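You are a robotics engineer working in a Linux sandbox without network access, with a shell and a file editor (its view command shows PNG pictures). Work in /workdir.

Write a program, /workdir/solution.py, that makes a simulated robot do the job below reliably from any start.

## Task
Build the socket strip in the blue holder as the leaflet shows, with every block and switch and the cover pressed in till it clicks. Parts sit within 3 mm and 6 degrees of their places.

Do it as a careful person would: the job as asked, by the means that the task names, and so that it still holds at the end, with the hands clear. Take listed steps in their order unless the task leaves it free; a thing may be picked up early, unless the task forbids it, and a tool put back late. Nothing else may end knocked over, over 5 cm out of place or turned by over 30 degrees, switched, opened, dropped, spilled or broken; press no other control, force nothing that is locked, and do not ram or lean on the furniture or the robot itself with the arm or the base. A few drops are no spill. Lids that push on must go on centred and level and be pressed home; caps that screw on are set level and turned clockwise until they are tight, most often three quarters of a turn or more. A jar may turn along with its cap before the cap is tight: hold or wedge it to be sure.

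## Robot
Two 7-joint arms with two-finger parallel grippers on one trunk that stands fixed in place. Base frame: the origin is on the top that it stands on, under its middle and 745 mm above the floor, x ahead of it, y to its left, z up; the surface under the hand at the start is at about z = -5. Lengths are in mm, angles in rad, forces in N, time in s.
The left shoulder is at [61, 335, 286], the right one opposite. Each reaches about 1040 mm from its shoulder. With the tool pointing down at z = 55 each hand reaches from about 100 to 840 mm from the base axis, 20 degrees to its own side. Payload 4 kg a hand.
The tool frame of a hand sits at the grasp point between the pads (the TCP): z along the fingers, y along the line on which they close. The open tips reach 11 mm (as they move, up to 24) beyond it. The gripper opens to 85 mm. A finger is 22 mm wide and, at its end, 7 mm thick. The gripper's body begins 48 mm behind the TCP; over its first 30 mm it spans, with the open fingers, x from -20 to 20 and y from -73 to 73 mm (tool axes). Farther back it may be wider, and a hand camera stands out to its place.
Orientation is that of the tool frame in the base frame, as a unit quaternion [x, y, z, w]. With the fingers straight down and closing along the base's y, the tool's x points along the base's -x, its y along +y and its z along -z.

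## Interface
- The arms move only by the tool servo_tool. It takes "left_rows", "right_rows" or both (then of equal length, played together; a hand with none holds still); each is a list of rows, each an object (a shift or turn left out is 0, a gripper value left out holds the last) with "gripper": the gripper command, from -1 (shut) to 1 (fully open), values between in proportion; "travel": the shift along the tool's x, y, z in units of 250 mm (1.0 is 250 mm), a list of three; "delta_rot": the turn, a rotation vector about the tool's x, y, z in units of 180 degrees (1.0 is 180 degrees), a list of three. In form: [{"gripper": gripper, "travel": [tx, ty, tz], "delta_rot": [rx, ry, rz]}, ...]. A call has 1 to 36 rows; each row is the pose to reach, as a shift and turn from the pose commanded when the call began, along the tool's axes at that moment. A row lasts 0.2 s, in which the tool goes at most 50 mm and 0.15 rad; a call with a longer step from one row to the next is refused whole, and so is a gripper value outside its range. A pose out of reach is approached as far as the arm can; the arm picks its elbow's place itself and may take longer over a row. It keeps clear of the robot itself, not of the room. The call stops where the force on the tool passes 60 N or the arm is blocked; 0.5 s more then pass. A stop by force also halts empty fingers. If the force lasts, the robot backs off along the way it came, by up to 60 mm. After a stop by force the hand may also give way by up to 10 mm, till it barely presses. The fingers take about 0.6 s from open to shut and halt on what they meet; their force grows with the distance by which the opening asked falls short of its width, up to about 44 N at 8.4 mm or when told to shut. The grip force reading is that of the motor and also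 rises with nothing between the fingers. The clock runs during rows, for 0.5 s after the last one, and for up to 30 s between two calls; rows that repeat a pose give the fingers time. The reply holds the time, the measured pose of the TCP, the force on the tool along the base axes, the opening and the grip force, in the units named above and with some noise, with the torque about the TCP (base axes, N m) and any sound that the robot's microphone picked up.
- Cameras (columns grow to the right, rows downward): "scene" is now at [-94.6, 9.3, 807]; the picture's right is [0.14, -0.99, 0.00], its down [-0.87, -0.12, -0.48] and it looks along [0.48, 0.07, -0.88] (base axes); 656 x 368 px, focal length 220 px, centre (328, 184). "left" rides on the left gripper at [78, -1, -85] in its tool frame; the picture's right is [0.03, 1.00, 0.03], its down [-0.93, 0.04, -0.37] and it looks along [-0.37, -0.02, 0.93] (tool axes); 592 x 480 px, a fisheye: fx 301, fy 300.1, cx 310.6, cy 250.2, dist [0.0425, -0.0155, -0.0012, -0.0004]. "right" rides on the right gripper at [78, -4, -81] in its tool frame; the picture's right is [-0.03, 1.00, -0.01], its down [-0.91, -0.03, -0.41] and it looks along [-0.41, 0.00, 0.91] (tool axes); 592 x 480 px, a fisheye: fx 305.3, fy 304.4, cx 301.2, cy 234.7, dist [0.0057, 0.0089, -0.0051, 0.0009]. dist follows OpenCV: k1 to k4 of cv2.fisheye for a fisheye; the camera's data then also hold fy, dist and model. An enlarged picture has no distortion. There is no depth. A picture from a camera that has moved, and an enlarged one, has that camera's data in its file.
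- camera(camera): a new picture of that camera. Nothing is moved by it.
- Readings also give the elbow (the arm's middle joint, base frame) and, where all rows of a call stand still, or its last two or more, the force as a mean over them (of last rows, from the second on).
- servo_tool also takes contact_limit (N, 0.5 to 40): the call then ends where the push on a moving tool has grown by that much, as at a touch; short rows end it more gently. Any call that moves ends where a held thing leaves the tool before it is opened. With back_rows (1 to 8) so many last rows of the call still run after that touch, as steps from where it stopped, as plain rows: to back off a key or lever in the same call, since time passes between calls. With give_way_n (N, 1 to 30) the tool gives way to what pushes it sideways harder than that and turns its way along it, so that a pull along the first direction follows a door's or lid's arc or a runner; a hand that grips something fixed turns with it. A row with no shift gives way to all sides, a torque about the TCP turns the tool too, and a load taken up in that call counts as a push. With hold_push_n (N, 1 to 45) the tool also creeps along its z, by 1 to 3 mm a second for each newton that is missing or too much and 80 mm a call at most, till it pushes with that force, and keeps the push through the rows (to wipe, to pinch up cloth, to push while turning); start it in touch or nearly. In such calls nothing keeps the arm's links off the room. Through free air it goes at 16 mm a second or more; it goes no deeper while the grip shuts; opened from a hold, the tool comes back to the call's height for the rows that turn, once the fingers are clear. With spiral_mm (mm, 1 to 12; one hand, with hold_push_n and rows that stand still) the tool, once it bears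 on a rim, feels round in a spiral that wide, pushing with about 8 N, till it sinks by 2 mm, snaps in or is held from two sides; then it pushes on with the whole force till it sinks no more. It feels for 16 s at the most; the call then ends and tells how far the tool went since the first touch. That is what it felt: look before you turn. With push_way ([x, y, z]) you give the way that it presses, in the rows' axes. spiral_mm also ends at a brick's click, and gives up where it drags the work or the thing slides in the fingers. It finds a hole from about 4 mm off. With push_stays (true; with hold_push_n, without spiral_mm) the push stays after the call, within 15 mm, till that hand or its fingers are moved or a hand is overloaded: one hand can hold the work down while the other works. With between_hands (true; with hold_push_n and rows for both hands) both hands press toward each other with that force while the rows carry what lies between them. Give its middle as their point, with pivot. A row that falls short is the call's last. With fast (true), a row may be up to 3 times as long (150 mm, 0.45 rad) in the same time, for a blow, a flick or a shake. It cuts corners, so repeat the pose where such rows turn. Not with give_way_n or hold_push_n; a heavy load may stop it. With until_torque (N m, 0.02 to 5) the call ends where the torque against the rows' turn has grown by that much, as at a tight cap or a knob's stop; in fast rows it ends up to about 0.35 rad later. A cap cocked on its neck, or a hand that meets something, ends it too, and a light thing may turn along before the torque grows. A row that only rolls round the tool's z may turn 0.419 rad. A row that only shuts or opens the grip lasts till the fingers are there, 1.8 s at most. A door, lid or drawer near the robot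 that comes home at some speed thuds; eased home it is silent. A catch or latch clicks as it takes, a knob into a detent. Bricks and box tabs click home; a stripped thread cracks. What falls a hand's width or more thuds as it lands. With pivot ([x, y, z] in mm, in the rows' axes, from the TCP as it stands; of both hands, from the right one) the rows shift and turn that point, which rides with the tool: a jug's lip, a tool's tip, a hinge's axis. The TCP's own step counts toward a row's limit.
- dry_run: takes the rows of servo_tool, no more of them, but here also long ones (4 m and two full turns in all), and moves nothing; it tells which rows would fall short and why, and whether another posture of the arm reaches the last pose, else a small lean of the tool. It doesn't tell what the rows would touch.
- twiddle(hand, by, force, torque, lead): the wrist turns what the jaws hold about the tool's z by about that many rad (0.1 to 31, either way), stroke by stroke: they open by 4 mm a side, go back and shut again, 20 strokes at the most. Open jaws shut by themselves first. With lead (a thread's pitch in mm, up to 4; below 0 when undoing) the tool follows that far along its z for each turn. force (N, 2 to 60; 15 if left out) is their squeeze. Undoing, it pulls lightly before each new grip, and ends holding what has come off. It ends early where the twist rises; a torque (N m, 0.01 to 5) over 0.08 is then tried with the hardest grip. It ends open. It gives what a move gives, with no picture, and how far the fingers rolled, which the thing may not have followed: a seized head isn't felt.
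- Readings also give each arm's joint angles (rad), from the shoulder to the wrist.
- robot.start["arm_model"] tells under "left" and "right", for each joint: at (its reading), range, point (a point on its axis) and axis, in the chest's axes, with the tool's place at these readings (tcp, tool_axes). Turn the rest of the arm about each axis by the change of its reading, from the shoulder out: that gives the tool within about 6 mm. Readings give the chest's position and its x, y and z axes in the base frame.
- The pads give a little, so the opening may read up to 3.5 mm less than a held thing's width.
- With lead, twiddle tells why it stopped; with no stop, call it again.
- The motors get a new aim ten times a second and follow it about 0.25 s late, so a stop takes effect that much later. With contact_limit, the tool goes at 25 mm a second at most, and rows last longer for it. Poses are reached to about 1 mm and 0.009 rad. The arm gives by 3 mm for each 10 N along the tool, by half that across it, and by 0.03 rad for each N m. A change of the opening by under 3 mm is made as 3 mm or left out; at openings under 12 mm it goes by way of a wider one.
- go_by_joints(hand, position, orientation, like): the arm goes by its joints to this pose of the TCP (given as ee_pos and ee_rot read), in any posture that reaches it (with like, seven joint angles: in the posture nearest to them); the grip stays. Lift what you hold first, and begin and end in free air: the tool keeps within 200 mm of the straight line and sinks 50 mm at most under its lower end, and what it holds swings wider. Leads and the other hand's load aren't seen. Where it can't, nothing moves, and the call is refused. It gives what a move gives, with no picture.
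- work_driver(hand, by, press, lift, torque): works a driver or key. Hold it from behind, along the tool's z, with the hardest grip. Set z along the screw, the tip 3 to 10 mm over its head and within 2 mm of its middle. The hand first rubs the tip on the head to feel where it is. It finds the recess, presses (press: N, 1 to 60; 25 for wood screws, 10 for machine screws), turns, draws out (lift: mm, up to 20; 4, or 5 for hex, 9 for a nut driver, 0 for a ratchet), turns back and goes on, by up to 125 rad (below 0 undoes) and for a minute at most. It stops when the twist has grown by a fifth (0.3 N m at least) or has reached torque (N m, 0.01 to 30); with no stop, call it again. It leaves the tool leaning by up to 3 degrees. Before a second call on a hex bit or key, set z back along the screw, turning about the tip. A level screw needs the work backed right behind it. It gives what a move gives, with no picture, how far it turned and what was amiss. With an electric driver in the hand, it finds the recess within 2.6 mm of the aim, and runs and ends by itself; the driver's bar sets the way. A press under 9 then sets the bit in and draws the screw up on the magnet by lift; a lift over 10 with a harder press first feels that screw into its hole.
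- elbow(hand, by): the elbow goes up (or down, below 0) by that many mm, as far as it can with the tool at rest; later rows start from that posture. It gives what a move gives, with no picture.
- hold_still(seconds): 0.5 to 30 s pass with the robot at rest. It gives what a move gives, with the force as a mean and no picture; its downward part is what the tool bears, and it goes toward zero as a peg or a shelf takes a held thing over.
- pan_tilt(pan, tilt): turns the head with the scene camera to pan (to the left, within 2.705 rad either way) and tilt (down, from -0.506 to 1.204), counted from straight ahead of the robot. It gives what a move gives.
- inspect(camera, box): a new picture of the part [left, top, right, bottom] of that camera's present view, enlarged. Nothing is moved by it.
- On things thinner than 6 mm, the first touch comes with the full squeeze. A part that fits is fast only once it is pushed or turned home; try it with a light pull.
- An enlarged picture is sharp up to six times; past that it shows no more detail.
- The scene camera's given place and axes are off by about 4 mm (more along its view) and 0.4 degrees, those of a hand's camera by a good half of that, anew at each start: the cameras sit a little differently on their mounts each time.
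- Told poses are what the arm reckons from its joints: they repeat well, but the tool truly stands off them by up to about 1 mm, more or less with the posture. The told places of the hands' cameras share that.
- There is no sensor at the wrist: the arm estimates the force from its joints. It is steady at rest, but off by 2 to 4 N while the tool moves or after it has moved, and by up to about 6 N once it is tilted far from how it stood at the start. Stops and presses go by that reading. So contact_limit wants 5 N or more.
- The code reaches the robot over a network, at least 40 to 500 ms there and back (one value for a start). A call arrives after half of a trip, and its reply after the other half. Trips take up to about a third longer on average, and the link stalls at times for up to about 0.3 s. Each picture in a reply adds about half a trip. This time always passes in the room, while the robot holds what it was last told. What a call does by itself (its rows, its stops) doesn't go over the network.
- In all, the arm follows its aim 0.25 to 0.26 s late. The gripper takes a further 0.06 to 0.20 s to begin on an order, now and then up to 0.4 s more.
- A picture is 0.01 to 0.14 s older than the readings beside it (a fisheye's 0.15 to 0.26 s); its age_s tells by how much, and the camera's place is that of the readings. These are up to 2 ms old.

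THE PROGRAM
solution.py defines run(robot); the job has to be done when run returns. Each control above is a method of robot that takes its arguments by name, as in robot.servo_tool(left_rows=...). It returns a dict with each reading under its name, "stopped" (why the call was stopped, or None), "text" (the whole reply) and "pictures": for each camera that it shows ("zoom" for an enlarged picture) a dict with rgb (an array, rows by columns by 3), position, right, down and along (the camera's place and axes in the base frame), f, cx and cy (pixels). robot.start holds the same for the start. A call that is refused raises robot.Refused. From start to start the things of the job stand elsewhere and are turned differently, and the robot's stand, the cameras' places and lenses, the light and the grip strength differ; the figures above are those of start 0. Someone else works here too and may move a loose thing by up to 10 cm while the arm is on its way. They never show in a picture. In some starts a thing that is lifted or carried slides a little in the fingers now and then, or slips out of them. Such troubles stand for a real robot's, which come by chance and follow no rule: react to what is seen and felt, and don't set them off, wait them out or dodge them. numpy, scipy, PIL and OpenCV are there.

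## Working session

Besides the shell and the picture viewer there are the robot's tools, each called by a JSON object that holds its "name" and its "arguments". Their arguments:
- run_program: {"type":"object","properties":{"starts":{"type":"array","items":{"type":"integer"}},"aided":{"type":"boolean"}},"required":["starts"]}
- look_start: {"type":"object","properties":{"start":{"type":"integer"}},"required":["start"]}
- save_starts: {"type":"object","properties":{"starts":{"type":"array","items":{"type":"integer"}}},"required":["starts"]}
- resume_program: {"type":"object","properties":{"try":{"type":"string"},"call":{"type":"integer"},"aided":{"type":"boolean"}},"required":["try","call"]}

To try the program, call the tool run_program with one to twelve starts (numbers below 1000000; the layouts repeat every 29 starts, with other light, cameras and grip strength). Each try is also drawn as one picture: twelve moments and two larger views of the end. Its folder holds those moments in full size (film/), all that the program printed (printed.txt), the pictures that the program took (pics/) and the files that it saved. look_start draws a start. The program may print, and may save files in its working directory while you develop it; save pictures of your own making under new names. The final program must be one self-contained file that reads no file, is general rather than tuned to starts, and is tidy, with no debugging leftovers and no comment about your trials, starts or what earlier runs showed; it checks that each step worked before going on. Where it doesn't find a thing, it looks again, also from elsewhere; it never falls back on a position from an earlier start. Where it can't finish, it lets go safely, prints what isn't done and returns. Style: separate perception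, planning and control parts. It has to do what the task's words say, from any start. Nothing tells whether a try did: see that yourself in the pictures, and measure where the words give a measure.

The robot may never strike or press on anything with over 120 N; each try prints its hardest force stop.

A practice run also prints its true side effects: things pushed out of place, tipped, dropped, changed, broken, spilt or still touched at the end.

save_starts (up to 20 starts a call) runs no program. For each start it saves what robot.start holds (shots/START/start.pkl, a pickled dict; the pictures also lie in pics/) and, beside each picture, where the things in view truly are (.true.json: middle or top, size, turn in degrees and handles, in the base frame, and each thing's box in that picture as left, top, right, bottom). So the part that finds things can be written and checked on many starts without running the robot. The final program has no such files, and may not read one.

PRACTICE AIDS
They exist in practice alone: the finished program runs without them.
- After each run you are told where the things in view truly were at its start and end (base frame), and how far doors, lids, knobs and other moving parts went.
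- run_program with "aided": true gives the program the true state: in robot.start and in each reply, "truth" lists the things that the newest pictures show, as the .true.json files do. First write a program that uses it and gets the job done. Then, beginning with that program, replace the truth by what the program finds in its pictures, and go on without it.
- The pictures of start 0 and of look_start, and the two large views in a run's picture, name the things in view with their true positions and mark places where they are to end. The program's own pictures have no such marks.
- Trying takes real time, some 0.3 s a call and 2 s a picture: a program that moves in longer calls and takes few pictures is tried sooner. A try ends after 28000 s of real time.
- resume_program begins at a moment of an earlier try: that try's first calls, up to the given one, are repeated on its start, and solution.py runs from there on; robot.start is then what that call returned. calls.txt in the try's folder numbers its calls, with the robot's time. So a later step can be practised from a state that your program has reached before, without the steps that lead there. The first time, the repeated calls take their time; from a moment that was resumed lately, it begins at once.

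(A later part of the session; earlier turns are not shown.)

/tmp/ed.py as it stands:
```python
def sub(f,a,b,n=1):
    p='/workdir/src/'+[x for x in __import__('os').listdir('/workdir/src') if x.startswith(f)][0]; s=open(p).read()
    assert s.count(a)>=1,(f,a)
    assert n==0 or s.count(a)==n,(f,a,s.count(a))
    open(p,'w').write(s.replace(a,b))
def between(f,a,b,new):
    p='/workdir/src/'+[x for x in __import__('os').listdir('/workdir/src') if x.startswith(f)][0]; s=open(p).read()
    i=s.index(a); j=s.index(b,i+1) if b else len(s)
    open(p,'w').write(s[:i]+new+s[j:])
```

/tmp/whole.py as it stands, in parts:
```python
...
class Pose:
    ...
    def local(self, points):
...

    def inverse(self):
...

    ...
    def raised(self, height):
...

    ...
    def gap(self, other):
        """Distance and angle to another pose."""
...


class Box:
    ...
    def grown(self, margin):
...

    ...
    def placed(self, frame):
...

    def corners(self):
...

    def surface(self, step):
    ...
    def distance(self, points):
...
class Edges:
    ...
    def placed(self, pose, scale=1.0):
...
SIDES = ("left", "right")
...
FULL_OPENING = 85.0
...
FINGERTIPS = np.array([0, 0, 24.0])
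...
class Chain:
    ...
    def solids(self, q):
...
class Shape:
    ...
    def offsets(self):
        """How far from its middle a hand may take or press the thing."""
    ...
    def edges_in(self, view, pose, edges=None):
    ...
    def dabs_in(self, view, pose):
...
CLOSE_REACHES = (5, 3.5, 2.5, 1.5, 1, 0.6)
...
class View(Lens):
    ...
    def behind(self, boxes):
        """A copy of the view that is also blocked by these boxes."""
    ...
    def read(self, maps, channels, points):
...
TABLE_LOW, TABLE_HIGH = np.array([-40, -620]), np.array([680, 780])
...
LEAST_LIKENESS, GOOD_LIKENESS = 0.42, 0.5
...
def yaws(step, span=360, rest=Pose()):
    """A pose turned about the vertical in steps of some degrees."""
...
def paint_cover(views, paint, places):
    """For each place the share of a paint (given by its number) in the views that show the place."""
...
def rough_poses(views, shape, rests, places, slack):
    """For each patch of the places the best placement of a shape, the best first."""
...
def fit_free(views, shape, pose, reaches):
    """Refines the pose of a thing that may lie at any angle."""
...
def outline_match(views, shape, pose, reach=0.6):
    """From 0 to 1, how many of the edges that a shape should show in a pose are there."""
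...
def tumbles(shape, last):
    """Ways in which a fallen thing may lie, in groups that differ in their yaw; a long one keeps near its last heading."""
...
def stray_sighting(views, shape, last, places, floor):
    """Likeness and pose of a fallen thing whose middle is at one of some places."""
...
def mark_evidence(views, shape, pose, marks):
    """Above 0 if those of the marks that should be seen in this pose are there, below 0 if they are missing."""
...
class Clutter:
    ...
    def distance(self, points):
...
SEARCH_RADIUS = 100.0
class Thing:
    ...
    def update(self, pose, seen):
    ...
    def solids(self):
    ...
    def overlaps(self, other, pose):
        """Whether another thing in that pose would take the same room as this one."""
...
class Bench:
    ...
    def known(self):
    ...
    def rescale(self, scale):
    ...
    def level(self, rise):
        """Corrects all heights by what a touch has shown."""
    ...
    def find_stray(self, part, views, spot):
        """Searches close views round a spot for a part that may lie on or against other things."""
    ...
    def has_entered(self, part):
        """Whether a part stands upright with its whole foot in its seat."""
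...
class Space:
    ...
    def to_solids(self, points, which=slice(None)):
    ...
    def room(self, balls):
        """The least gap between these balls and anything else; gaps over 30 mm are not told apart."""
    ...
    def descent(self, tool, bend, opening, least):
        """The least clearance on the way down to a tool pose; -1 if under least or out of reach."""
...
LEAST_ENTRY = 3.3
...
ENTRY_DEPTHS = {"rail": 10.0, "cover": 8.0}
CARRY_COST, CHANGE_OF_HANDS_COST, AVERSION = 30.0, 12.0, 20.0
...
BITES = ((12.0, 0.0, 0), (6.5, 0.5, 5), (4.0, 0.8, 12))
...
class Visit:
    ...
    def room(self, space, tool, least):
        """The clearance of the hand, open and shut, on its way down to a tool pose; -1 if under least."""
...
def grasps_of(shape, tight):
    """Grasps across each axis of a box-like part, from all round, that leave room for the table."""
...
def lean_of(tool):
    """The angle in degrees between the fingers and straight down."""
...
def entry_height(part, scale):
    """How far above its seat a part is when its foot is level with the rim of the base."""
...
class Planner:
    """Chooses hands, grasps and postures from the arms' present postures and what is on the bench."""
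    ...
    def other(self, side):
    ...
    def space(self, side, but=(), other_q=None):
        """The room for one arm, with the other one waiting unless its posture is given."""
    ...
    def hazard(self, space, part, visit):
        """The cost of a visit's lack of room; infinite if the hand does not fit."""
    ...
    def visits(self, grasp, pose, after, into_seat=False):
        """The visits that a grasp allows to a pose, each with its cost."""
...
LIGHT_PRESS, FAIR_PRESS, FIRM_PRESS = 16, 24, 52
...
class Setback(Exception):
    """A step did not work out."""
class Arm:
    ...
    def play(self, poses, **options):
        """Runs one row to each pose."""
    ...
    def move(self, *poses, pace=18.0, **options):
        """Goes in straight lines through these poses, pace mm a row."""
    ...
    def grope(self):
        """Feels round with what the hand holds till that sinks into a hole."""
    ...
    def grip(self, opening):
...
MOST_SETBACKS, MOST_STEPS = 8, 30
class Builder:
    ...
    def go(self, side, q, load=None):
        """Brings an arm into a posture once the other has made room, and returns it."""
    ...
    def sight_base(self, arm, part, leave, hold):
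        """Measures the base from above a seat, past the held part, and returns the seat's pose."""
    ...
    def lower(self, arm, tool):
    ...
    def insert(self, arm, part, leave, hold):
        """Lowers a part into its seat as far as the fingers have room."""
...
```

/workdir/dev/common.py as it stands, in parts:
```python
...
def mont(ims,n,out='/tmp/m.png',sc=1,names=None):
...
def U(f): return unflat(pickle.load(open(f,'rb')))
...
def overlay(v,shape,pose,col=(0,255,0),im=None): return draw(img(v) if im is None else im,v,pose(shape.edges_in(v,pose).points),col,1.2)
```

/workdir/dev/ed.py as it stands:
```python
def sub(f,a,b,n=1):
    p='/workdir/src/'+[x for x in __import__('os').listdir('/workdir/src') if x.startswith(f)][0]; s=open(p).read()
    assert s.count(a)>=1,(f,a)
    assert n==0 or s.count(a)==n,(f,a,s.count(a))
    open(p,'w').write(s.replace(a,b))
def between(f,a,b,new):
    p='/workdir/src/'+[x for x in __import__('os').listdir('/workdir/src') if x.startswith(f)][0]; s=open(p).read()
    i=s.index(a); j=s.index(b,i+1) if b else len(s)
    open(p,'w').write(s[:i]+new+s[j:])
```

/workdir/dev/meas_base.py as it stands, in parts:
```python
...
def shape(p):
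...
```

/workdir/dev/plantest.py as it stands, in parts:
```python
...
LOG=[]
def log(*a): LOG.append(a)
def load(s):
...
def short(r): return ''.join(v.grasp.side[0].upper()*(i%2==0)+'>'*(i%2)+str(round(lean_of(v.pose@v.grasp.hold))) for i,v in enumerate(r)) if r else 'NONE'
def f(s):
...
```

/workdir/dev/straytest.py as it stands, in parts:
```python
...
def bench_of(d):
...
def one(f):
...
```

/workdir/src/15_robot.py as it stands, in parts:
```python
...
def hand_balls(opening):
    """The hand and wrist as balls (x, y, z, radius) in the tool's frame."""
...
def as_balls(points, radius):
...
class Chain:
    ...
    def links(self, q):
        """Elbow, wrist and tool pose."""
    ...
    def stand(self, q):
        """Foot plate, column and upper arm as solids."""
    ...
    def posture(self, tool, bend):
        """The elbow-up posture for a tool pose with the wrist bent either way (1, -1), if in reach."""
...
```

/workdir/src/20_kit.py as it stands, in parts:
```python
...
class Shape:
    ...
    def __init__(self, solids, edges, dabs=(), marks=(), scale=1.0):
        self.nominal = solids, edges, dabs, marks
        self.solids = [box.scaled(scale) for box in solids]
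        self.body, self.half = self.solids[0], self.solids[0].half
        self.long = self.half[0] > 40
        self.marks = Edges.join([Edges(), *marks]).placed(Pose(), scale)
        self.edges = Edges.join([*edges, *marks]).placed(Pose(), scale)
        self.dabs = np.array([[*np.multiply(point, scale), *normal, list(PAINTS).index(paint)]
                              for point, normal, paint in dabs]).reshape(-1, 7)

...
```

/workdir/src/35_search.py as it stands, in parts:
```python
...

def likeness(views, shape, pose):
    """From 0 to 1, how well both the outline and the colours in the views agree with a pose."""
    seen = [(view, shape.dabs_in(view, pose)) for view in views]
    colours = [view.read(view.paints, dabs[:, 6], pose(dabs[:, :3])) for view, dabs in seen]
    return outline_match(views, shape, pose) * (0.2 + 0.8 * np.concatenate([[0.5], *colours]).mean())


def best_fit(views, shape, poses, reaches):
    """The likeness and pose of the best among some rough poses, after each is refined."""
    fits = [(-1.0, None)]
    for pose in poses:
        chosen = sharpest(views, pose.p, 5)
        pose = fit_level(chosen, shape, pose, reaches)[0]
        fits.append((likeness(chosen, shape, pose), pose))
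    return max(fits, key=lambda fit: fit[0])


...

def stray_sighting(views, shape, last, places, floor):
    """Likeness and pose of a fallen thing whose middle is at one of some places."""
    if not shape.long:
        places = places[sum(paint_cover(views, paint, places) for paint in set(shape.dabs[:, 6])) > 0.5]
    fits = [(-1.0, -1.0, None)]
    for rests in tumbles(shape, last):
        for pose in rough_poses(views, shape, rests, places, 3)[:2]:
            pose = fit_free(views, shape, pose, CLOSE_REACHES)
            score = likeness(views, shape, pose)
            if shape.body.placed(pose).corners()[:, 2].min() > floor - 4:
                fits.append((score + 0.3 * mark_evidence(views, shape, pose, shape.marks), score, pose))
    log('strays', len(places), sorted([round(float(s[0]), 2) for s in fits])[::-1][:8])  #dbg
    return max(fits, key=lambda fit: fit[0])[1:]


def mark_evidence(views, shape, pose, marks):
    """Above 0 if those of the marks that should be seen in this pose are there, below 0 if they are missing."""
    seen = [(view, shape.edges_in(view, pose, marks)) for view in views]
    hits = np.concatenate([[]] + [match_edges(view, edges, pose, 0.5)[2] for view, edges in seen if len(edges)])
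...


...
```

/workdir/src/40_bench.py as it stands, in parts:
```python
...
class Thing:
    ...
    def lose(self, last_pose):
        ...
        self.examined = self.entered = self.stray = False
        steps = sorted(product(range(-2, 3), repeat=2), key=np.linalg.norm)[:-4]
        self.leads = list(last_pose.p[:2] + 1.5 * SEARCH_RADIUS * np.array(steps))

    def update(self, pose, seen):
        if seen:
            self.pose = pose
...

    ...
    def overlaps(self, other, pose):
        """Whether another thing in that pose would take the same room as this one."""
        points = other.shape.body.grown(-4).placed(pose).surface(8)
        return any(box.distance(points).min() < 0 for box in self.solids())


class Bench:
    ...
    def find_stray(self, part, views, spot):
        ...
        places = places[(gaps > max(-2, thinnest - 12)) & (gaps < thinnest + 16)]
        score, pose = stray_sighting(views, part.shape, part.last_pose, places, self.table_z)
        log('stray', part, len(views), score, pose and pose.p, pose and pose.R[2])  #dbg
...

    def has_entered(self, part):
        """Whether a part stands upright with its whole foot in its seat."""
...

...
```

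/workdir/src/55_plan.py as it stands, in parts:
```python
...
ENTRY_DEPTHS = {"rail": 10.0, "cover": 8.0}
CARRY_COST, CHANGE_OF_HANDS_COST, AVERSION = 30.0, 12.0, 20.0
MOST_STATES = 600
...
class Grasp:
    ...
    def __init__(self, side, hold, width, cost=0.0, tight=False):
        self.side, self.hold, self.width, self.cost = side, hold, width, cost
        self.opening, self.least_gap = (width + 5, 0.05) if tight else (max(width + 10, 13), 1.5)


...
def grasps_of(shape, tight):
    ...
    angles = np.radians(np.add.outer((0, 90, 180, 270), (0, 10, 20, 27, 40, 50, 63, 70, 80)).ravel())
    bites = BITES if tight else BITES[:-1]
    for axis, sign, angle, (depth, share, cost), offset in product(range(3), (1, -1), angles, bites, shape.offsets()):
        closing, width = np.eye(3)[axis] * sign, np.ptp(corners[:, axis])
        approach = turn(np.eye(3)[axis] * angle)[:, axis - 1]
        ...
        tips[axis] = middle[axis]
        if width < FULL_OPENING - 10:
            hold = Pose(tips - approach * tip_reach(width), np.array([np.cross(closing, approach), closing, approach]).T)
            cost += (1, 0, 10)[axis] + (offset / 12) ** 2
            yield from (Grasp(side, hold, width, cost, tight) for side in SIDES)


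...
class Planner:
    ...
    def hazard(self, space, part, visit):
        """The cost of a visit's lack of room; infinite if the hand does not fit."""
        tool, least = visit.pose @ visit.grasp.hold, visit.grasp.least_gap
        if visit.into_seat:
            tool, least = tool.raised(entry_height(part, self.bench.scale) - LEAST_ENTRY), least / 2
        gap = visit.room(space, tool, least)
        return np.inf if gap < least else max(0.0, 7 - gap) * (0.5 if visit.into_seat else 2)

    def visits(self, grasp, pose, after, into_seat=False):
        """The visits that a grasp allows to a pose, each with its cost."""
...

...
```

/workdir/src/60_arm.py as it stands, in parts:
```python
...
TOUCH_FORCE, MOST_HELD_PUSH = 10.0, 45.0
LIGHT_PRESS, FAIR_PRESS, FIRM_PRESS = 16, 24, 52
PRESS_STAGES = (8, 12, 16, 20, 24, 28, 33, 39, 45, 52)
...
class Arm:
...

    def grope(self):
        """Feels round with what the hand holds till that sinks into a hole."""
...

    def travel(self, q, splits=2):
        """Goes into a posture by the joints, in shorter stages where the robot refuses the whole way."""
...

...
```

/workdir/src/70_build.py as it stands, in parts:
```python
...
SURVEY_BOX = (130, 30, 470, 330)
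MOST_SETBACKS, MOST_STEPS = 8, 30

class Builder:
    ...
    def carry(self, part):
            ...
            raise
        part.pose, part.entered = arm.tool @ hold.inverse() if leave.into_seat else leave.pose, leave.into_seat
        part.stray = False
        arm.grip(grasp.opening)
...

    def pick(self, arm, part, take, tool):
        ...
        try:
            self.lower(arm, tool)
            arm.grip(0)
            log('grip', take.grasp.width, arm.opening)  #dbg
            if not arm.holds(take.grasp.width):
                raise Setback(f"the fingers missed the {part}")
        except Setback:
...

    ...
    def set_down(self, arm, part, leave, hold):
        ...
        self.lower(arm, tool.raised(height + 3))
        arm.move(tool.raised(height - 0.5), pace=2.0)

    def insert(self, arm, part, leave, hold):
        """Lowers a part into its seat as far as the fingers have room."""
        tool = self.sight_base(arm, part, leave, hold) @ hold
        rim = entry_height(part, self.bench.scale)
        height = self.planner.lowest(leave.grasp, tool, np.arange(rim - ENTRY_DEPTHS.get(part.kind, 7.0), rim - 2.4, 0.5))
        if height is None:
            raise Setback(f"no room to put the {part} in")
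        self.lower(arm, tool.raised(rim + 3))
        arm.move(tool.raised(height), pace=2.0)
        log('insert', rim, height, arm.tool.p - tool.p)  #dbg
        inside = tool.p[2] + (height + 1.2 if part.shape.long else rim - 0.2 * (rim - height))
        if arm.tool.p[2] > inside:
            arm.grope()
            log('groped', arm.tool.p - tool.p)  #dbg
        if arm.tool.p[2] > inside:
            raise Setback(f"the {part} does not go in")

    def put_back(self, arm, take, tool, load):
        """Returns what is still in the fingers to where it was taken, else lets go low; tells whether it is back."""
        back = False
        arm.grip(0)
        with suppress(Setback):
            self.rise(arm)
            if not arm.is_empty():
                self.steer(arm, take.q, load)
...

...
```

```bash
cd /workdir && cat > /tmp/e.py <<'E'
exec(open('/workdir/dev/ed.py').read())
sub('20','''        self.long = self.half[0] > 40
''','''        self.long, self.slender = self.half[0] > 40, self.half[0] < 0.4 * self.half[2]
''')
between('35','def stray_sighting(','def mark_evidence','''def stray_sightings(views, shape, last, places):
    """The poses, best first, in which a fallen thing seems to lie with its middle at one of some places."""
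    if not shape.long:
        places = places[sum(paint_cover(views, paint, places) for paint in set(shape.dabs[:, 6])) > 0.5]
    fits = []
    for rests in tumbles(shape, last):
        for pose in rough_poses(views, shape, rests, places, 3)[:2]:
            pose = fit_free(views, shape, pose, CLOSE_REACHES)
            score, (paints, shares) = likeness(views, shape, pose), paint_match(views, shape, pose)
            if score > GOOD_LIKENESS and all(np.mean([0.5, *shares[paints == paint]]) > 0.2 for paint in set(paints)):
                fits.append((score + 0.3 * mark_evidence(views, shape, pose, shape.marks), pose))
    log('strays', len(places), sorted([round(float(s[0]), 2) for s in fits])[::-1][:8])  #dbg
    return [pose for _, pose in sorted(fits, key=lambda fit: -fit[0])]


''')
between('35','def likeness(','def best_fit','''def paint_match(views, shape, pose):
    """The paints of the dabs that a shape should show in a pose, and how much of each is there."""
    seen = [(view, shape.dabs_in(view, pose)) for view in views]
    return np.hstack([np.zeros((2, 0))] + [(dabs[:, 6], view.read(view.paints, dabs[:, 6], pose(dabs[:, :3])))
                                           for view, dabs in seen])


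def likeness(views, shape, pose):
    """From 0 to 1, how well both the outline and the colours in the views agree with a pose."""
    return outline_match(views, shape, pose) * (0.2 + 0.8 * np.mean([0.5, *paint_match(views, shape, pose)[1]]))


''')
between('40','        score, pose = stray_sighting(','    def has_entered','''        for pose in stray_sightings(views, part.shape, part.last_pose, places):
            log('stray', part, len(views), pose.p, pose.R[2], self.has_room(part, pose))  #dbg
            if self.has_room(part, pose):
                part.pose, part.stray = pose, True
                part.entered = self.has_entered(part)
                return

    def has_room(self, part, pose):
        """Whether a part could lie in a pose without being inside the table or another thing."""
        if part.shape.body.placed(pose).corners()[:, 2].min() < self.table_z - 4:
            return False
        if part.shape.long:
            return all(pose.gap(other.pose)[0] > part.shape.half.min() for other in self.known())
        return not any(other.overlaps(part, pose) for other in (*self.blocks, self.rack, self.leaflet))

''')
sub('40','''        steps = sorted(product(range(-2, 3), repeat=2), key=np.linalg.norm)[:-4]
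        self.leads = list(last_pose.p[:2] + 1.5 * SEARCH_RADIUS * np.array(steps))
''','''        steps = np.array(sorted(product(range(-5, 6), repeat=2), key=np.linalg.norm))
        self.leads = [spot for spot in last_pose.p[:2] + 1.3 * SEARCH_RADIUS * steps
                      if (spot > TABLE_LOW).all() and (spot < TABLE_HIGH).all()]
''')
sub('55','''        self.side, self.hold, self.width, self.cost = side, hold, width, cost
''','''        self.side, self.hold, self.width, self.cost, self.tight = side, hold, width, cost, tight
''')
sub('55','''    bites = BITES if tight else BITES[:-1]
    for axis, sign, angle, (depth, share, cost), offset in product(range(3), (1, -1), angles, bites, shape.offsets()):
''','''    bites, offsets = BITES if tight else BITES[:-1], (0, 4.5, -4.5) if shape.slender else shape.offsets()
    for axis, sign, angle, (depth, share, cost), offset in product(range(3), (1, -1), angles, bites, offsets):
''')
sub('55','if width < FULL_OPENING - 10:','if width < FULL_OPENING - 10 and offset in (0, tips[0]):')
sub('55','''            cost += (1, 0, 10)[axis] + (offset / 12) ** 2
''','''            cost += (1, 0, 10)[axis] + (offset / 12) ** 2 + abs(offset) / 4
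''')
sub('55','''        """The cost of a visit's lack of room; infinite if the hand does not fit."""
        tool, least = visit.pose @ visit.grasp.hold, visit.grasp.least_gap
        if visit.into_seat:
            tool, least = tool.raised(entry_height(part, self.bench.scale) - LEAST_ENTRY), least / 2
''','''        """The cost of a visit's lack of room; infinite if the hand does not fit.

        A slender block may topple out of its seat's mouth, so the fingers need room to take it all the way in."""
        tool, least = visit.pose @ visit.grasp.hold, visit.grasp.least_gap / (1 + visit.into_seat)
        if visit.into_seat and (visit.grasp.tight or not part.shape.slender):
            tool = tool.raised(entry_height(part, self.bench.scale) - LEAST_ENTRY)
''')
between('60','    def grope(self)','    def travel','''    def grope(self, force):
        """Feels round with what the hand holds till that sinks into a hole, and then pushes it on."""
        with suppress(Setback):
            self.play([self.aim] * 2, hold_push_n=force, spiral_mm=4.5, push_way=(-self.aim.R[2]).tolist())
        self.aim = self.tool

    def ease(self):
        """Takes the load off what the hand holds, so that it does not jump when it is let go."""
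        for _ in range(3):
            with suppress(Setback):
                if self.tool.gap(self.aim)[0] > 0.6:
                    self.move(self.tool)

''')
sub('60','LIGHT_PRESS, FAIR_PRESS, FIRM_PRESS = 16, 24, 52','NUDGE, LIGHT_PRESS, FAIR_PRESS, PRESS_IN_GRIP, FIRM_PRESS = 12, 16, 24, 38, 52')
between('70','    def insert(self','    def put_back','''    def insert(self, arm, part, leave, hold):
        """Lowers a part into the mouth of its seat, and pushes a slender one home if the fingers have room."""
        tool = self.sight_base(arm, part, leave, hold) @ hold
        rim = entry_height(part, self.bench.scale)
        lowest = self.planner.lowest(leave.grasp, tool, np.arange(0, rim - 2.2, 0.5))
        if lowest is None:
            raise Setback(f"no room to put the {part} in")
        height = max(lowest, rim - ENTRY_DEPTHS.get(part.kind, 7.0))
        inside = tool.p[2] + (height + 1.2 if part.shape.long else rim - 0.2 * (rim - height))
        self.lower(arm, tool.raised(rim + 3))
        arm.clicked = False
        arm.move(tool.raised(height), pace=2.0)
        log('insert', rim, height, arm.tool.p - tool.p)  #dbg
        all_the_way = part.shape.slender and lowest == 0
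        if not arm.clicked and (all_the_way or arm.tool.p[2] > inside):
            arm.grope(PRESS_IN_GRIP if all_the_way else NUDGE)
            log('groped', arm.tool.p - tool.p, arm.clicked)  #dbg
        if not arm.clicked and arm.tool.p[2] > inside:
            raise Setback(f"the {part} does not go in")
        arm.ease()
        part.entered, part.seated = True, arm.clicked and arm.tool.p[2] < tool.p[2] + 3
        part.pose = self.bench.base.pose @ part.seat if part.seated else arm.tool @ hold.inverse()

''')
sub('70','''        part.pose, part.entered = arm.tool @ hold.inverse() if leave.into_seat else leave.pose, leave.into_seat
''','')
sub('70','''        arm.move(tool.raised(height - 0.5), pace=2.0)
''','''        arm.move(tool.raised(height - 0.5), pace=2.0)
        part.pose = leave.pose
''')
sub('70','''            self.lower(arm, tool)
            arm.grip(0)
''','''            self.lower(arm, tool)
            if take.grasp.tight:
                arm.move(tool.raised(-2))
            arm.grip(0)
''')
sub('70','MOST_SETBACKS, MOST_STEPS = 8, 30','MOST_SETBACKS, MOST_STEPS = 10, 40')
E
python /tmp/e.py; cat dev/straytest.py; cat dev/plantest.py
```

```text
exec(open('/workdir/dev/plantest.py').read().split('def f(s)')[0])
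def bench_of(d):
    b=Bench(); b.rescale(d['scale']); b.table_z=d['table_z']; b.touched=True
    for t,(p,s,*f) in zip([b.leaflet]+b.kit,d['things']): t.pose,t.seat=p,s; t.examined,t.entered,t.seated=f
    return b
LOG=[]
def log(*a): LOG.append(a)
def one(f):
    d=U(f); n,spot,bd=d['extra']; b=bench_of(bd); V=d['views']; b.level(.9)
    for v in V: v.depths=v.depths.astype(np.float32)
    part=[p for p in b.parts if str(p)==n and not p.pose][0]; part.last_pose=Pose(spot,b.base.pose.R)
    t0=time.time(); b.find_stray(part,V,spot); pose=part.pose; L=LOG[-2]; r=''
    if pose:
        b0,_,arms=load(int(f.split('start')[1].split('/')[0])); b.clutter=b0.clutter; P=Planner(b,arms); r=[short(P.route(part,m)) for m in (0,1)]
    t=min([t for t in d['truth'] if (part.colour or part.kind)+' ' in t['name']+' '],key=lambda t:np.linalg.norm(t['centre']-(pose.p if pose else spot)))
    print(f[23:29],n,len(V),f'{time.time()-t0:.0f}s',L[2][:2],r,part.entered,pose and (pose.p-t['centre']).round(1),'tilt',pose and round(np.degrees(np.arccos(pose.R[2,2]))),t['tilt'],'off',round(np.linalg.norm((t['centre']-spot)[:2])),flush=True)
    return overlay(V[0],part.shape,pose) if pose else img(V[0])
if __name__=='__main__':
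    fs=sorted(glob.glob(f'/workdir/runs/027_start[{sys.argv[1]}]/k*drop.pkl'))
    mont(pmap(one,fs),5,sc=.5,names=[f[23:29] for f in fs])
exec(open('/workdir/dev/common.py').read())
class A:
    def __init__(s,h,m): s.side=h; s.chain=Chain(h); s.mount=m
    @property
    def tool(s): return s.chain.tool(s.q)
LOG=[]
def log(*a): LOG.append(a)
def load(s):
    b=pickle.load(open(f'/workdir/data/bench{s%12}.pkl','rb')); arms={h:A(h,b.mounts[h]) for h in SIDES}
    P=Planner(b,arms); rng=np.random.default_rng(s)
    for h in SIDES: arms[h].q=P.waiting[h]
    b.assign_seats(SWITCH_COLOURS); b.touched=True; b.clutter.spots=b.clutter.spots[b.clutter.spots[:,0]>20]
    for p in b.blocks: p.pose.p[2]=b.table_z+np.abs(p.pose.R[2])@p.shape.half
    if s>=12:
        if s>=36:
            g=Pose(np.array([rng.uniform(165,290),np.clip(b.base.pose.p[1]+rng.uniform(-20,60),100,440),b.base.pose.p[2]]),turn(EZ*np.radians(rng.uniform(-97,-83))))@b.base.pose.inverse()
            for t in [b.base,b.rack,b.cover,b.leaflet]+b.rails: t.pose=g@t.pose
        places=[p.pose.p*[1,1,0] for p in b.blocks]; rng.shuffle(places)
        for p in b.blocks: p.pose=None
        for p,c in zip(b.blocks,places):
            sp=P.space('left'); R=block_rests(p.shape)
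            for k in range(999):
                r=R[rng.integers(12)] if rng.random()<(.8 if p.kind=='outlet' else .25) else R[rng.integers(12,len(R))]
                r=r.turned(EZ*rng.uniform(0,7)).moved(c+[*rng.normal(0,.5*k,2),b.table_z]); pts=p.shape.body.placed(r).surface(6)
                if sp.gaps(pts).min()>9 and r.p[0]>5 and min(x.distance(pts).min() for x in Chain('left').column)>25: break
            p.pose=r
    return b,P,arms
def short(r): return ''.join(v.grasp.side[0].upper()*(i%2==0)+'>'*(i%2)+str(round(lean_of(v.pose@v.grasp.hold))) for i,v in enumerate(r)) if r else 'NONE'
def f(s):
    b,P,arms=load(s); out=[]; n=0; T=time.time(); right=0
    for p in b.order:
        t=time.time(); r=(P.route(p,False) or P.route(p,True)); t=time.time()-t; was=p.pose.p.round()
        if r: h=r[-1].grasp.side; arms[h].q=r[-1].q; P.other(h).q=P.waiting[P.other(h).side]; n+=len(r)//2
        p.pose=b.base.pose@p.seat; pr=P.press(p,p.pose); p.seated=p.entered=True
        if pr: h=pr.grasp.side; arms[h].q=pr.q; P.other(h).q=P.waiting[P.other(h).side]; right+=h=='right'
        if not r or not pr or t>8 or len(r)>6 or 'v' in sys.argv: out.append(f"{p}{was[:2].astype(int) if not r else ''}:{short(r)}({t:.0f}s)p{pr and pr.grasp.side[0]}{pr and round(lean_of(pr.grasp.hold))}")
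    print(s,b.base.pose.p[:2].round(),n,'carries',right,'right presses',f'{time.time()-T:.0f}s',' '.join(out),flush=True)
if __name__=='__main__':
    a=[int(a) for a in sys.argv[1:] if a!='v']; pmap(f,range(*a) if len(a)==2 else a)
```

```bash
cd /workdir && python - <<'E'
exec(open('/workdir/dev/ed.py').read())
sub('70','if not arm.clicked and (all_the_way or arm.tool.p[2] > inside):','if all_the_way or arm.tool.p[2] > inside:')
s=open('dev/plantest.py').read()
s=s.replace("if not r or not pr or t>8","if not r or not pr or p.shape.slender or t>8").replace("{short(r)}(","{short(r)}{'T'*bool(r and r[-1].grasp.tight)}[{r and r[-1].grasp.hold(FINGERTIPS)[0]:.0f}](")
open('dev/plantest.py','w').write(s)
s=open('dev/straytest.py').read()
s=s.replace("L=LOG[-2]","L=[l for l in LOG if l[0]=='strays'][-1]").replace("b.level(.9)","b.level(.9*('027' in f))").replace("load(int(f.split('start')[1].split('/')[0]))","load(int(f.split('start')[1].split('/')[0])%29)").replace("027_start[{sys.argv[1]}]/k*drop.pkl","{sys.argv[1]}drop.pkl")
s=s.replace("    t=min([t for t in d['truth'] if (part.colour or part.kind)+' ' in t['name']+' ']","    t=min([t for t in d['truth'] if (part.colour or part.kind)+' ' in t['name']+' ']+[dict(centre=np.zeros(3)+999,tilt=0)]")
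open('dev/straytest.py','w').write(s)
E
time python dev/plantest.py 0 16 2>&1 | cut -c1-200
```

```text
multiprocessing.pool.RemoteTraceback: 
"""
Traceback (most recent call last):
  File "/workdir/dev/plantest.py", line 32, in f
    t=time.time(); r=(P.route(p,False) or P.route(p,True)); t=time.time()-t; was=p.pose.p.round()
                      ~~~~~~~^^^^^^^^^
  File "/tmp/whole.py", line 1622, in route
    grasps, rests = list(grasps_of(part.shape, tight)), self.rests(part, spaces["left"])
                    ~~~~^^^^^^^^^^^^^^^^^^^^^^^^^^^^^^
  File "/tmp/whole.py", line 1512, in grasps_of
    bites, offsets = BITES if tight else BITES[:-1], (0, 4.5, -4.5) if shape.slender else shape.offsets()
                                                                       ^^^^^^^^^^^^^
AttributeError: 'Shape' object has no attribute 'slender'
"""

The above exception was the direct cause of the following exception:

Traceback (most recent call last):
  File "/workdir/dev/plantest.py", line 39, in <module>
    a=[int(a) for a in sys.argv[1:] if a!='v']; pmap(f,range(*a) if len(a)==2 else a)
                                                ~~~~^^^^^^^^^^^^^^^^^^^^^^^^^^^^^^^^^
  File "<string>", line 63, in pmap
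AttributeError: 'Shape' object has no attribute 'slender'
real	0m0.978s
user	0m0.488s
sys	0m0.164s
```

```bash
cd /workdir && time python dev/straytest.py '029_start6[06]/k0[3-7]?' 2>&1 | cut -c1-150
```

```text
60/k06 yellow switch 4 4s [0.57, 0.52]  False None tilt None 34 off 139
60/k06 yellow switch 4 5s []  False None tilt None 34 off 289
60/k06 yellow switch 4 4s []  False None tilt None 34 off 200
60/k06 yellow switch 4 9s [0.67, 0.6] ['NONE', 'L32>27L10>10'] False [-230.   232.9    2.3] tilt 13 34 off 209
60/k06 yellow switch 4 7s []  False None tilt None 34 off 327
60/k07 yellow switch 3 3s [0.58, 0.49]  False None tilt None 34 off 446
60/k07 yellow switch 4 6s []  False None tilt None 34 off 244
60/k07 yellow switch 4 7s []  False None tilt None 34 off 447
60/k07 yellow switch 4 4s []  False None tilt None 34 off 524
60/k07 yellow switch 4 2s []  False None tilt None 34 off 606
60/k07 yellow switch 4 6s []  False None tilt None 34 off 395
60/k07 yellow switch 4 5s []  False None tilt None 34 off 662
60/k07 yellow switch 4 5s []  False None tilt None 34 off 477
66/k03 lamp 4 6s [0.73, 0.73]  False None tilt None 90 off 7
66/k04 lamp 4 15s [0.84, 0.84] ['NONE', 'L27>27L40>50R0>0'] False [-0.3  0.2  0.2] tilt 91 90 off 1
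66/k04 lamp 4 17s [0.86, 0.85] ['NONE', 'L25>27L40>50R0>0'] False [-0.3  0.4  0.4] tilt 92 90 off 78
66/k04 lamp 4 16s [0.96, 0.95] ['NONE', 'R10>10R50>40R0>0'] False [-0.1  0.   0.5] tilt 90 90 off 1
66/k05 lamp 4 18s [0.89, 0.88] ['NONE', 'R50>40R40>50R0>0'] False [0.3 0.1 0.3] tilt 90 90 off 0
66/k05 lamp 4 16s [0.9, 0.9] ['NONE', 'L28>27L40>50R0>0'] False [0.2 0.1 0.1] tilt 90 90 off 2
66/k05 lamp 4 18s [0.9, 0.89] ['NONE', 'L27>27L40>50R0>0'] False [ 0.5 -0.1  0.3] tilt 89 90 off 1
real	1m28.510s
user	2m55.086s
sys	0m0.399s
```

```bash
cd /workdir && python - <<'E'
exec(open('/workdir/dev/ed.py').read())
between('40','''        steps = np.array(sorted(product(range(-5, 6)''','    def update(','''        spots = last_pose.p[:2] + 0.9 * SEARCH_RADIUS * np.array(sorted(product(range(-4, 5), repeat=2), key=np.linalg.norm))
        self.leads = [spot for spot in spots if (spot > TABLE_LOW).all() and (spot < TABLE_HIGH).all()]

''')
sub('40','''        points = other.shape.body.grown(-4).placed(pose).surface(8)
        return any(box.distance(points).min() < 0 for box in self.solids())
''','''        core = other.shape.body.grown(-4).placed(pose)
        return any(min(box.distance(pose.p), core.distance(box.surface(4)).min()) < 0 for box in self.solids())
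''')
sub('40','(*self.blocks, self.rack, self.leaflet))','(*self.blocks, *self.rails, self.rack))')
sub('35','places, 3)[:2]:','places, 3)[:4]:')
s=open('dev/plantest.py').read()
s=s.replace("    P=Planner(b,arms); rng","    b.rescale(b.scale); P=Planner(b,arms); rng")
open('dev/plantest.py','w').write(s)
E
time python dev/straytest.py '029_start6[06]/k0[36][69]' 2>&1 | cut -c1-150; time python dev/plantest.py 0 16 2>&1 | cut -c1-200
```

```text
60/k06 yellow switch 4 10s []  False None tilt None 34 off 327
60/k06 yellow switch 4 14s [0.67, 0.6] ['NONE', 'L24>27L40>50L10>10'] False [-88.4 147.8   4.9] tilt 131 34 off 209
66/k03 lamp 4 17s [0.93, 0.93] ['NONE', 'R11>10R40>50R0>0'] False [-0.2  0.3  0.9] tilt 91 90 off 7
1 [173. 422.] 28 carries 3 right presses 19s fuse:L0>0L40>50L0>0[4](1s)pl0 lamp:L0>0L50>40L10>10[4](2s)pl7
0 [271. 382.] 26 carries 0 right presses 21s fuse:L27>63L0>0[-4](1s)pl0 lamp:L0>0L40>50L0>0[-4](2s)pl0
2 [264. 381.] 29 carries 0 right presses 17s fuse:L50>40L0>0[4](1s)pl0 lamp:L10>10L40>50L0>0[4](1s)pl0
3 [272. 375.] 28 carries 0 right presses 26s fuse:R40>40L40>50L0>0[-4](5s)pl0 lamp:L20>20L40>50L0>0[4](1s)pl0
4 [244. 269.] 27 carries 1 right presses 29s fuse:L40>50R10>10[4](1s)pl14 lamp:L40>40L40>50R10>10[5](4s)pl14
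5 [262. 112.] 27 carries 0 right presses 34s fuse:L40>50L20>20[4](2s)pl7 lamp:L27>63L10>10[5](1s)pl7
6 [179. 296.] 27 carries 10 right presses 19s fuse:R40>50R27>27[-6](1s)pl27 lamp:R40>50R20>20T[4](2s)pl27
8 [227. 255.] 28 carries 2 right presses 27s fuse:L40>50R10>10[-4](2s)pl14 lamp:L40>50R0>0[4](2s)pl14
7 [247. 170.] 28 carries 0 right presses 30s fuse:L27>63R0>0[4](1s)pl14 lamp:L40>50L20>20[5](1s)pl14
10 [283. 384.] 28 carries 0 right presses 18s fuse:L0>0L40>50L0>0[-4](1s)pl0 lamp:L10>10L40>50L0>0[-4](1s)pl0
9 [237. 231.] 28 carries 1 right presses 30s fuse:L40>50R10>10[4](2s)pl20 lamp:L40>50R0>0[-4](2s)pl20
12 [271. 382.] 25 carries 0 right presses 20s fuse:L0>0[4](1s)pl0 lamp:R40>50L0>0[-4](2s)pl0
11 [269. 181.] 29 carries 0 right presses 34s fuse:L40>50R0>0[4](2s)pl7 lamp:L40>50L20>20[-5](1s)pl7
13 [173. 422.] 26 carries 2 right presses 16s fuse:L0>0L40>50L0>0[-4](1s)pl0 lamp:R40>50L10>10[-4](1s)pl7
14 [264. 381.] 27 carries 0 right presses 18s fuse:L10>10L40>50L0>0[-4](1s)pl0 lamp:L50>40L0>0[4](1s)pl0
15 [272. 375.] 28 carries 0 right presses 22s fuse:L20>20L40>50L0>0[4](1s)pl0 lamp:L40>50L0>0[-4](1s)pl0
real	0m27.576s
user	0m41.330s
sys	0m0.190s

real	3m18.746s
user	6m18.446s
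sys	0m0.252s
```

```bash
cd /workdir && python - <<'E'
exec(open('/workdir/dev/ed.py').read())
between('55','''        A slender block may topple''','    def visits(','''        A slender block may topple out of its seat's mouth unless the fingers have room to take it all the way in."""
        tool, least, cost = visit.pose @ visit.grasp.hold, visit.grasp.least_gap / (1 + visit.into_seat), 0.0
        if visit.into_seat:
            cost = TOPPLING_COST * (part.shape.slender and visit.room(space, tool, least) < least)
            tool = tool.raised(entry_height(part, self.bench.scale) - LEAST_ENTRY)
        gap = visit.room(space, tool, least)
        return np.inf if gap < least else cost + max(0.0, 7 - gap) * (0.5 if visit.into_seat else 2)

''')
sub('55','CARRY_COST, CHANGE_OF_HANDS_COST, AVERSION = 30.0, 12.0, 20.0','CARRY_COST, CHANGE_OF_HANDS_COST, TOPPLING_COST, AVERSION = 30.0, 12.0, 60.0, 20.0')
sub('55','(0, 4.5, -4.5) if','(0, 4.5, -4.5, 7, -7) if')
E
cat > /tmp/t.py <<'E'
exec(open('/workdir/dev/straytest.py').read().split("def one(f)")[0])
d=U('/workdir/runs/029_start60/k066drop.pkl'); n,spot,bd=d['extra']; b=bench_of(bd); V=d['views']
for v in V: v.depths=v.depths.astype(np.float32)
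part=[p for p in b.parts if str(p)==n and not p.pose][0]; b.find_stray(part,V,spot); W=[v.behind(x.grown(-2) for x in b.solids([part])) for v in V]
print(paint_match(W,part.shape,part.pose), likeness(W,part.shape,part.pose),[len(part.shape.edges_in(v,part.pose)) for v in W],len(part.shape.edges))
mont([overlay(v,part.shape,part.pose) for v in W],4,sc=.7)
E
python /tmp/t.py; python dev/plantest.py 6 18 30 | cut -c1-200
```

```text
[[10.   10.   10.   10.   10.   10.   10.   10.   10.   10.   10.   10.   10.   10.   10.   10.   10.   10.   10.   10.   10.   10.  ]
 [ 1.    1.    1.    1.    1.    1.    1.    1.    1.    1.    0.98  0.53  0.    0.82  1.    0.09  1.    1.    1.    1.    1.    1.  ]] 0.5561483820994377 [69, 71, 77, 65] 312
6 [179. 296.] 27 carries 10 right presses 19s fuse:R40>50R27>27[-6](1s)pl27 lamp:R40>50L27>27[0](1s)pl27
18 [179. 296.] 25 carries 9 right presses 24s fuse:L20>20L40>50R27>27[-6](5s)pl27 lamp:R40>50L27>27[0](2s)pl27
30 [179. 296.] 26 carries 11 right presses 23s fuse:L40>50R27>27[-6](2s)pl27 lamp:L27>27[0](1s)pl27
```

View /tmp/m.png

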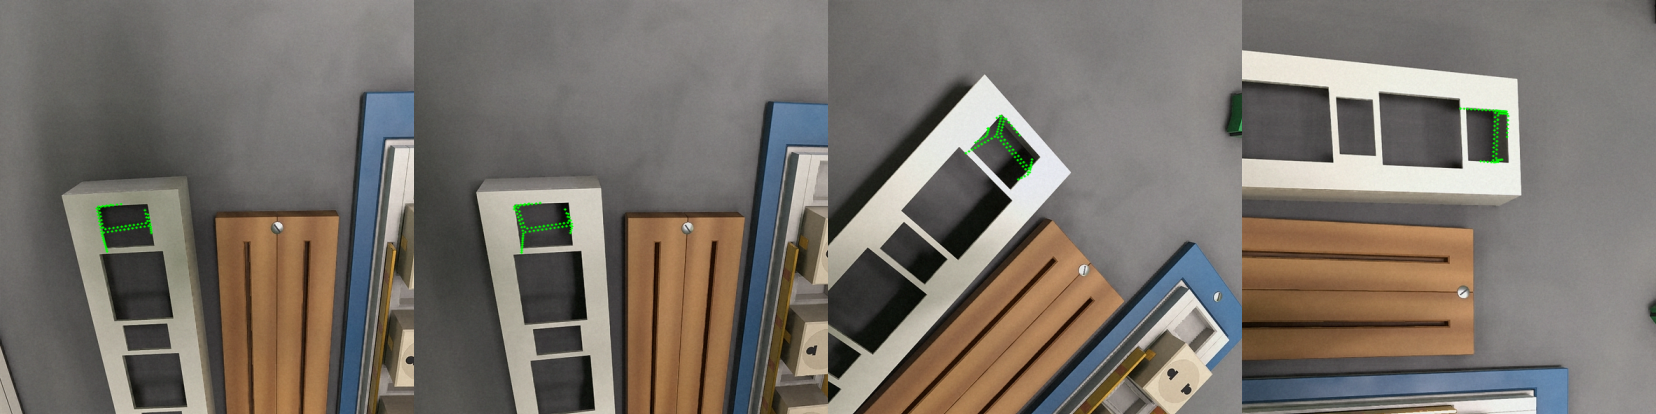

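```bash
cd /workdir && python - <<'E'
exec(open('/workdir/dev/ed.py').read())
sub('40','''        return not any(other.overlaps(part, pose) for other in (*self.blocks, *self.rails, self.rack))
''','''        sunk = min(box.distance(pose.p) for box in self.solids()) < -2
        return not sunk and not any(other.overlaps(part, pose) for other in (*self.blocks, *self.rails, self.rack))
''')
E
cat > /tmp/t.py <<'E'
exec(open('/workdir/dev/plantest.py').read().split('def f(s)')[0])
b,P,arms=load(6)
for p in b.order[:5]: p.pose=b.base.pose@p.seat; p.seated=True
part=b.order[5]; sp={s:P.space(s,[part]) for s in SIDES}; out=[]
for g,seat in product(grasps_of(part.shape,False),yaws(180,rest=b.base.pose@part.seat)[:1]):
    for c,v in P.visits(g,seat,None,True):
        h=P.hazard(sp[g.side],part,v)
        if h<np.inf: out.append((round(c),round(h),g.side,b.base.pose.R[:,0]@(seat@g.hold).R,b.base.pose.R.T@((seat@g.hold)(FINGERTIPS)-seat.p),P.lowest(g,seat@g.hold,np.arange(0,10,.5))))
for o in sorted(out,key=lambda o:o[0])[:24]: print(*o)
E
python /tmp/t.py
```

```text
59 63 left [-0.  1.  0.] [-0.    6.24 13.36] 4.5
```

```bash
cd /workdir && sed -n 1,23p src/15_robot.py; sed -n 47,120p src/15_robot.py; cat >> /tmp/t.py <<'E'
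print()
for g,seat in product(grasps_of(part.shape,False),yaws(180,rest=b.base.pose@part.seat)[:1]):
    for c,v in P.visits(g,seat,None,True):
        tool=(seat@g.hold).raised(8); S=sp[g.side]; q=S.chain.posture(tool,np.sign(v.q[5])); tip=b.base.pose.R.T@((seat@g.hold)(FINGERTIPS)-seat.p)
        if abs(tip[0]-4.5)<.1 or lean_of(tool)>25:
          if tip[2]>9:
            if q is None: print(g.side,round(lean_of(tool)),'unreach'); continue
            e,w,t=S.chain.links(q); hand=hand_balls(22); hand=np.column_stack([t(hand[:,:3]),hand[:,3]]); arm=as_balls(np.concatenate([np.linspace(w,e,6),[(e+S.chain.shoulder)/2]]),55)
            d=S.to_solids(hand[:,:3])-hand[:,3]; i,j=np.unravel_index(d.argmin(),d.shape); da=S.to_solids(arm[:,:3])-55; ia,ja=np.unravel_index(da.argmin(),da.shape)
            print(g.side,round(c),np.sign(q[5]),b.base.pose.R[:,0]@tool.R,tip,'hand',d.min().round(1),S.origins[i,0].round(),t.local(hand[j,:3]).round(),'arm',da.min().round(),S.origins[ia,0].round(),ja,'own',round(min((box.distance(hand[:,:3])-hand[:,3]).min() for box in S.chain.stand(q))),round(S.descent(tool,np.sign(q[5]),22,.75),1))
E
python /tmp/t.py
```

```text
# ======================================================================
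# Models: the robot
# ======================================================================

SIDES = ("left", "right")
UPPER_ARM, FOREARM, WRIST_TO_TCP = 420.8, 314.3, 309.5
JOINT_LOW = np.array([-2.9, -2.0, -2.9, 0.3, -2.8, -1.9, -2.8])
JOINT_HIGH = np.array([2.9, 2.0, 2.9, 2.5, 2.8, 1.9, 2.8])
JOINT_LEVERS = np.array([400, 400, 300, 400, 200, 330, 120])
FULL_OPENING = 85.0
PAD_HALF_WIDTH, PAD_THICKNESS, PAD_LENGTH, PAD_RUBBER = 11.0, 6.57, 37.5, 1.41
PAD_GIVE = 1.2
FINGERTIPS = np.array([0, 0, 24.0])
FINGERS_DOWN = np.diag([1.0, -1.0, -1.0])
MAST = [Box.capsule((0, 0, 0), (0, 0, 55), 54), Box.between((-60, -28, 80), (73, 28, 108)),
        Box.capsule((-5, 0, 105), (-135, 0, 740), 22)]


def tip_reach(opening):
    """How far the fingertips stand beyond the TCP; they swing on links 57 mm long."""
    return np.sqrt(57.15 ** 2 - (opening / 2 - 5) ** 2) - 32.8


    return Edges.join(Edges.line(a, b, 1.0, (-EZ, -EZ), bright) for a, b, bright in lines)


@lru_cache(maxsize=None)
def hand_balls(opening):
    """The hand and wrist as balls (x, y, z, radius) in the tool's frame."""
    boxes = finger_boxes(opening)
    fine = np.concatenate([box.surface(7) for box in boxes[:4]])
    coarse = np.concatenate([box.surface(20) for box in boxes[4:]])
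    body = [(0, 0, -90, 46), (0, 0, -130, 48), (0, 0, -180, 48), (0, 0, -245, 48), (0, 0, -310, 58),
            (85, 0, -95, 31), (55, 0, -120, 30), (-40, 0, -97, 30), (50, 25, -152, 40), (50, -25, -152, 40)]
    return np.concatenate([as_balls(fine, 0), as_balls(coarse, 2), body])


def as_balls(points, radius):
    return np.column_stack([points, np.full(len(points), float(radius))])


class Chain:
    """The kinematics of one arm. Joint values times signs are the robot's own readings."""

    def __init__(self, side):
        sign = 1 if side == "left" else -1
        self.shoulder = np.array([60.0, 330.0 * sign, 285.8])
        self.signs = np.array([-sign, 1, sign, 1, sign, 1, sign])
        foot = self.shoulder * [1, 1, 0]
        self.column = [Box(Pose(foot - 10 * EZ), (51, 51, 10)), Box.capsule(foot, self.shoulder, 48)]

    def links(self, q):
        """Elbow, wrist and tool pose."""
        upper = turn(EZ * q[0]) @ turn(EY * q[1])
        fore = upper @ turn(EZ * q[2]) @ turn(EY * q[3])
        hand = fore @ turn(EZ * q[4]) @ turn(EY * q[5]) @ turn(EZ * (q[6] + np.pi))
        elbow = self.shoulder + UPPER_ARM * upper[:, 2]
        wrist = elbow + FOREARM * fore[:, 2]
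        return elbow, wrist, Pose(wrist + WRIST_TO_TCP * hand[:, 2], hand)

    def tool(self, q):
        return self.links(q)[2]

    def stand(self, q):
        """Foot plate, column and upper arm as solids."""
        return [*self.column, Box.capsule(self.shoulder, self.links(q)[0], 62)]

    def solids(self, q):
        elbow, wrist, tool = self.links(q)
        return self.stand(q) + [Box.capsule(elbow, wrist, 60), Box.capsule(wrist, tool.p, 60),
                                Box.between((-60, -75, -180), (110, 75, 24)).placed(tool)]

    def posture(self, tool, bend):
        """The elbow-up posture for a tool pose with the wrist bent either way (1, -1), if in reach."""
        way = tool.p - WRIST_TO_TCP * tool.R[:, 2] - self.shoulder
        span = np.linalg.norm(way)
        elbow = np.arccos(np.clip((span ** 2 - UPPER_ARM ** 2 - FOREARM ** 2) / (2 * UPPER_ARM * FOREARM), -1, 1))
        lift = np.arccos(way[2] / span) - np.arctan2(FOREARM * np.sin(elbow), UPPER_ARM + FOREARM * np.cos(elbow))
        rest = (turn(EZ * heading(way)) @ turn(EY * (lift + elbow))).T @ tool.R
        roll, pitch = heading(bend * rest[:, 2]), bend * np.arccos(np.clip(rest[2, 2], -1, 1))
        twist = heading(-(turn(EZ * roll) @ turn(EY * pitch)).T @ rest[:, 0])
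        q = np.array([heading(way), lift, 0, elbow, roll, pitch, twist])
        return q if (q > JOINT_LOW).all() and (q < JOINT_HIGH).all() else None

    def with_tips_at(self, q, point):
        """The posture q with shoulder and elbow reset so that the fingertips come near a point."""
        q, free = q.copy(), [0, 1, 3]
        for _ in range(8):
            here = self.tool(q)(FINGERTIPS)
            slopes = np.array([self.tool(q + 1e-3 * step)(FINGERTIPS) - here for step in np.eye(7)[free]]) / 1e-3
            q[free] += np.clip(np.linalg.solve(slopes @ slopes.T + 400 * np.eye(3), slopes @ (point - here)), -0.3, 0.3)
            q[free] = np.clip(q, JOINT_LOW, JOINT_HIGH)[free]
        return q


59 63 left [-0.  1.  0.] [-0.    6.24 13.36] 4.5

right 64 1.0 [ 0. -1. -0.] [ 0.   -6.24 13.36] hand -51.0 [ 63. 356. 495.] [   0.    0. -310.] arm -71.0 [ 63. 356. 495.] 1 own 194 -1.0
right 67 -1.0 [ 0. -1. -0.] [ 0.   -6.24 13.36] hand -51.0 [ 63. 356. 495.] [   0.    0. -310.] arm -71.0 [ 63. 356. 495.] 1 own 194 -1.0
right 65 1.0 [-0.  1. -0.] [ 0.   -6.24 13.36] hand -51.0 [ 63. 356. 495.] [  -0.   -0. -310.] arm -71.0 [ 63. 356. 495.] 1 own 194 -1.0
right 67 -1.0 [-0.  1. -0.] [ 0.   -6.24 13.36] hand -51.0 [ 63. 356. 495.] [  -0.   -0. -310.] arm -71.0 [ 63. 356. 495.] 1 own 194 -1.0
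left 59 1.0 [-0.  1.  0.] [-0.    6.24 13.36] hand 1.6 [168. 420.  34.] [  0. -18.  24.] arm 232.0 [559.  91. 116.] 0 own 72 1.6
right 65 1.0 [ 0.89  0.   -0.45] [ 6.24 -0.   13.36] hand -0.7 [ 60. 330. 143.] [  0.  66. -95.] arm 37.0 [ 63. 356. 495.] 0 own 194 -1.0
right 62 1.0 [-0.89 -0.   -0.45] [ 6.24 -0.   13.36] hand -0.7 [ 60. 330. 143.] [ -0. -66. -95.] arm 37.0 [ 63. 356. 495.] 0 own 194 -1.0
right 32 1.0 [-0.98 -0.   -0.17] [ 4.56  0.   11.85] hand -5.8 [ 63. 356. 495.] [  -0.   -0. -310.] arm -3.0 [ 63. 356. 495.] 0 own 194 -1.0
left 27 unreach
```

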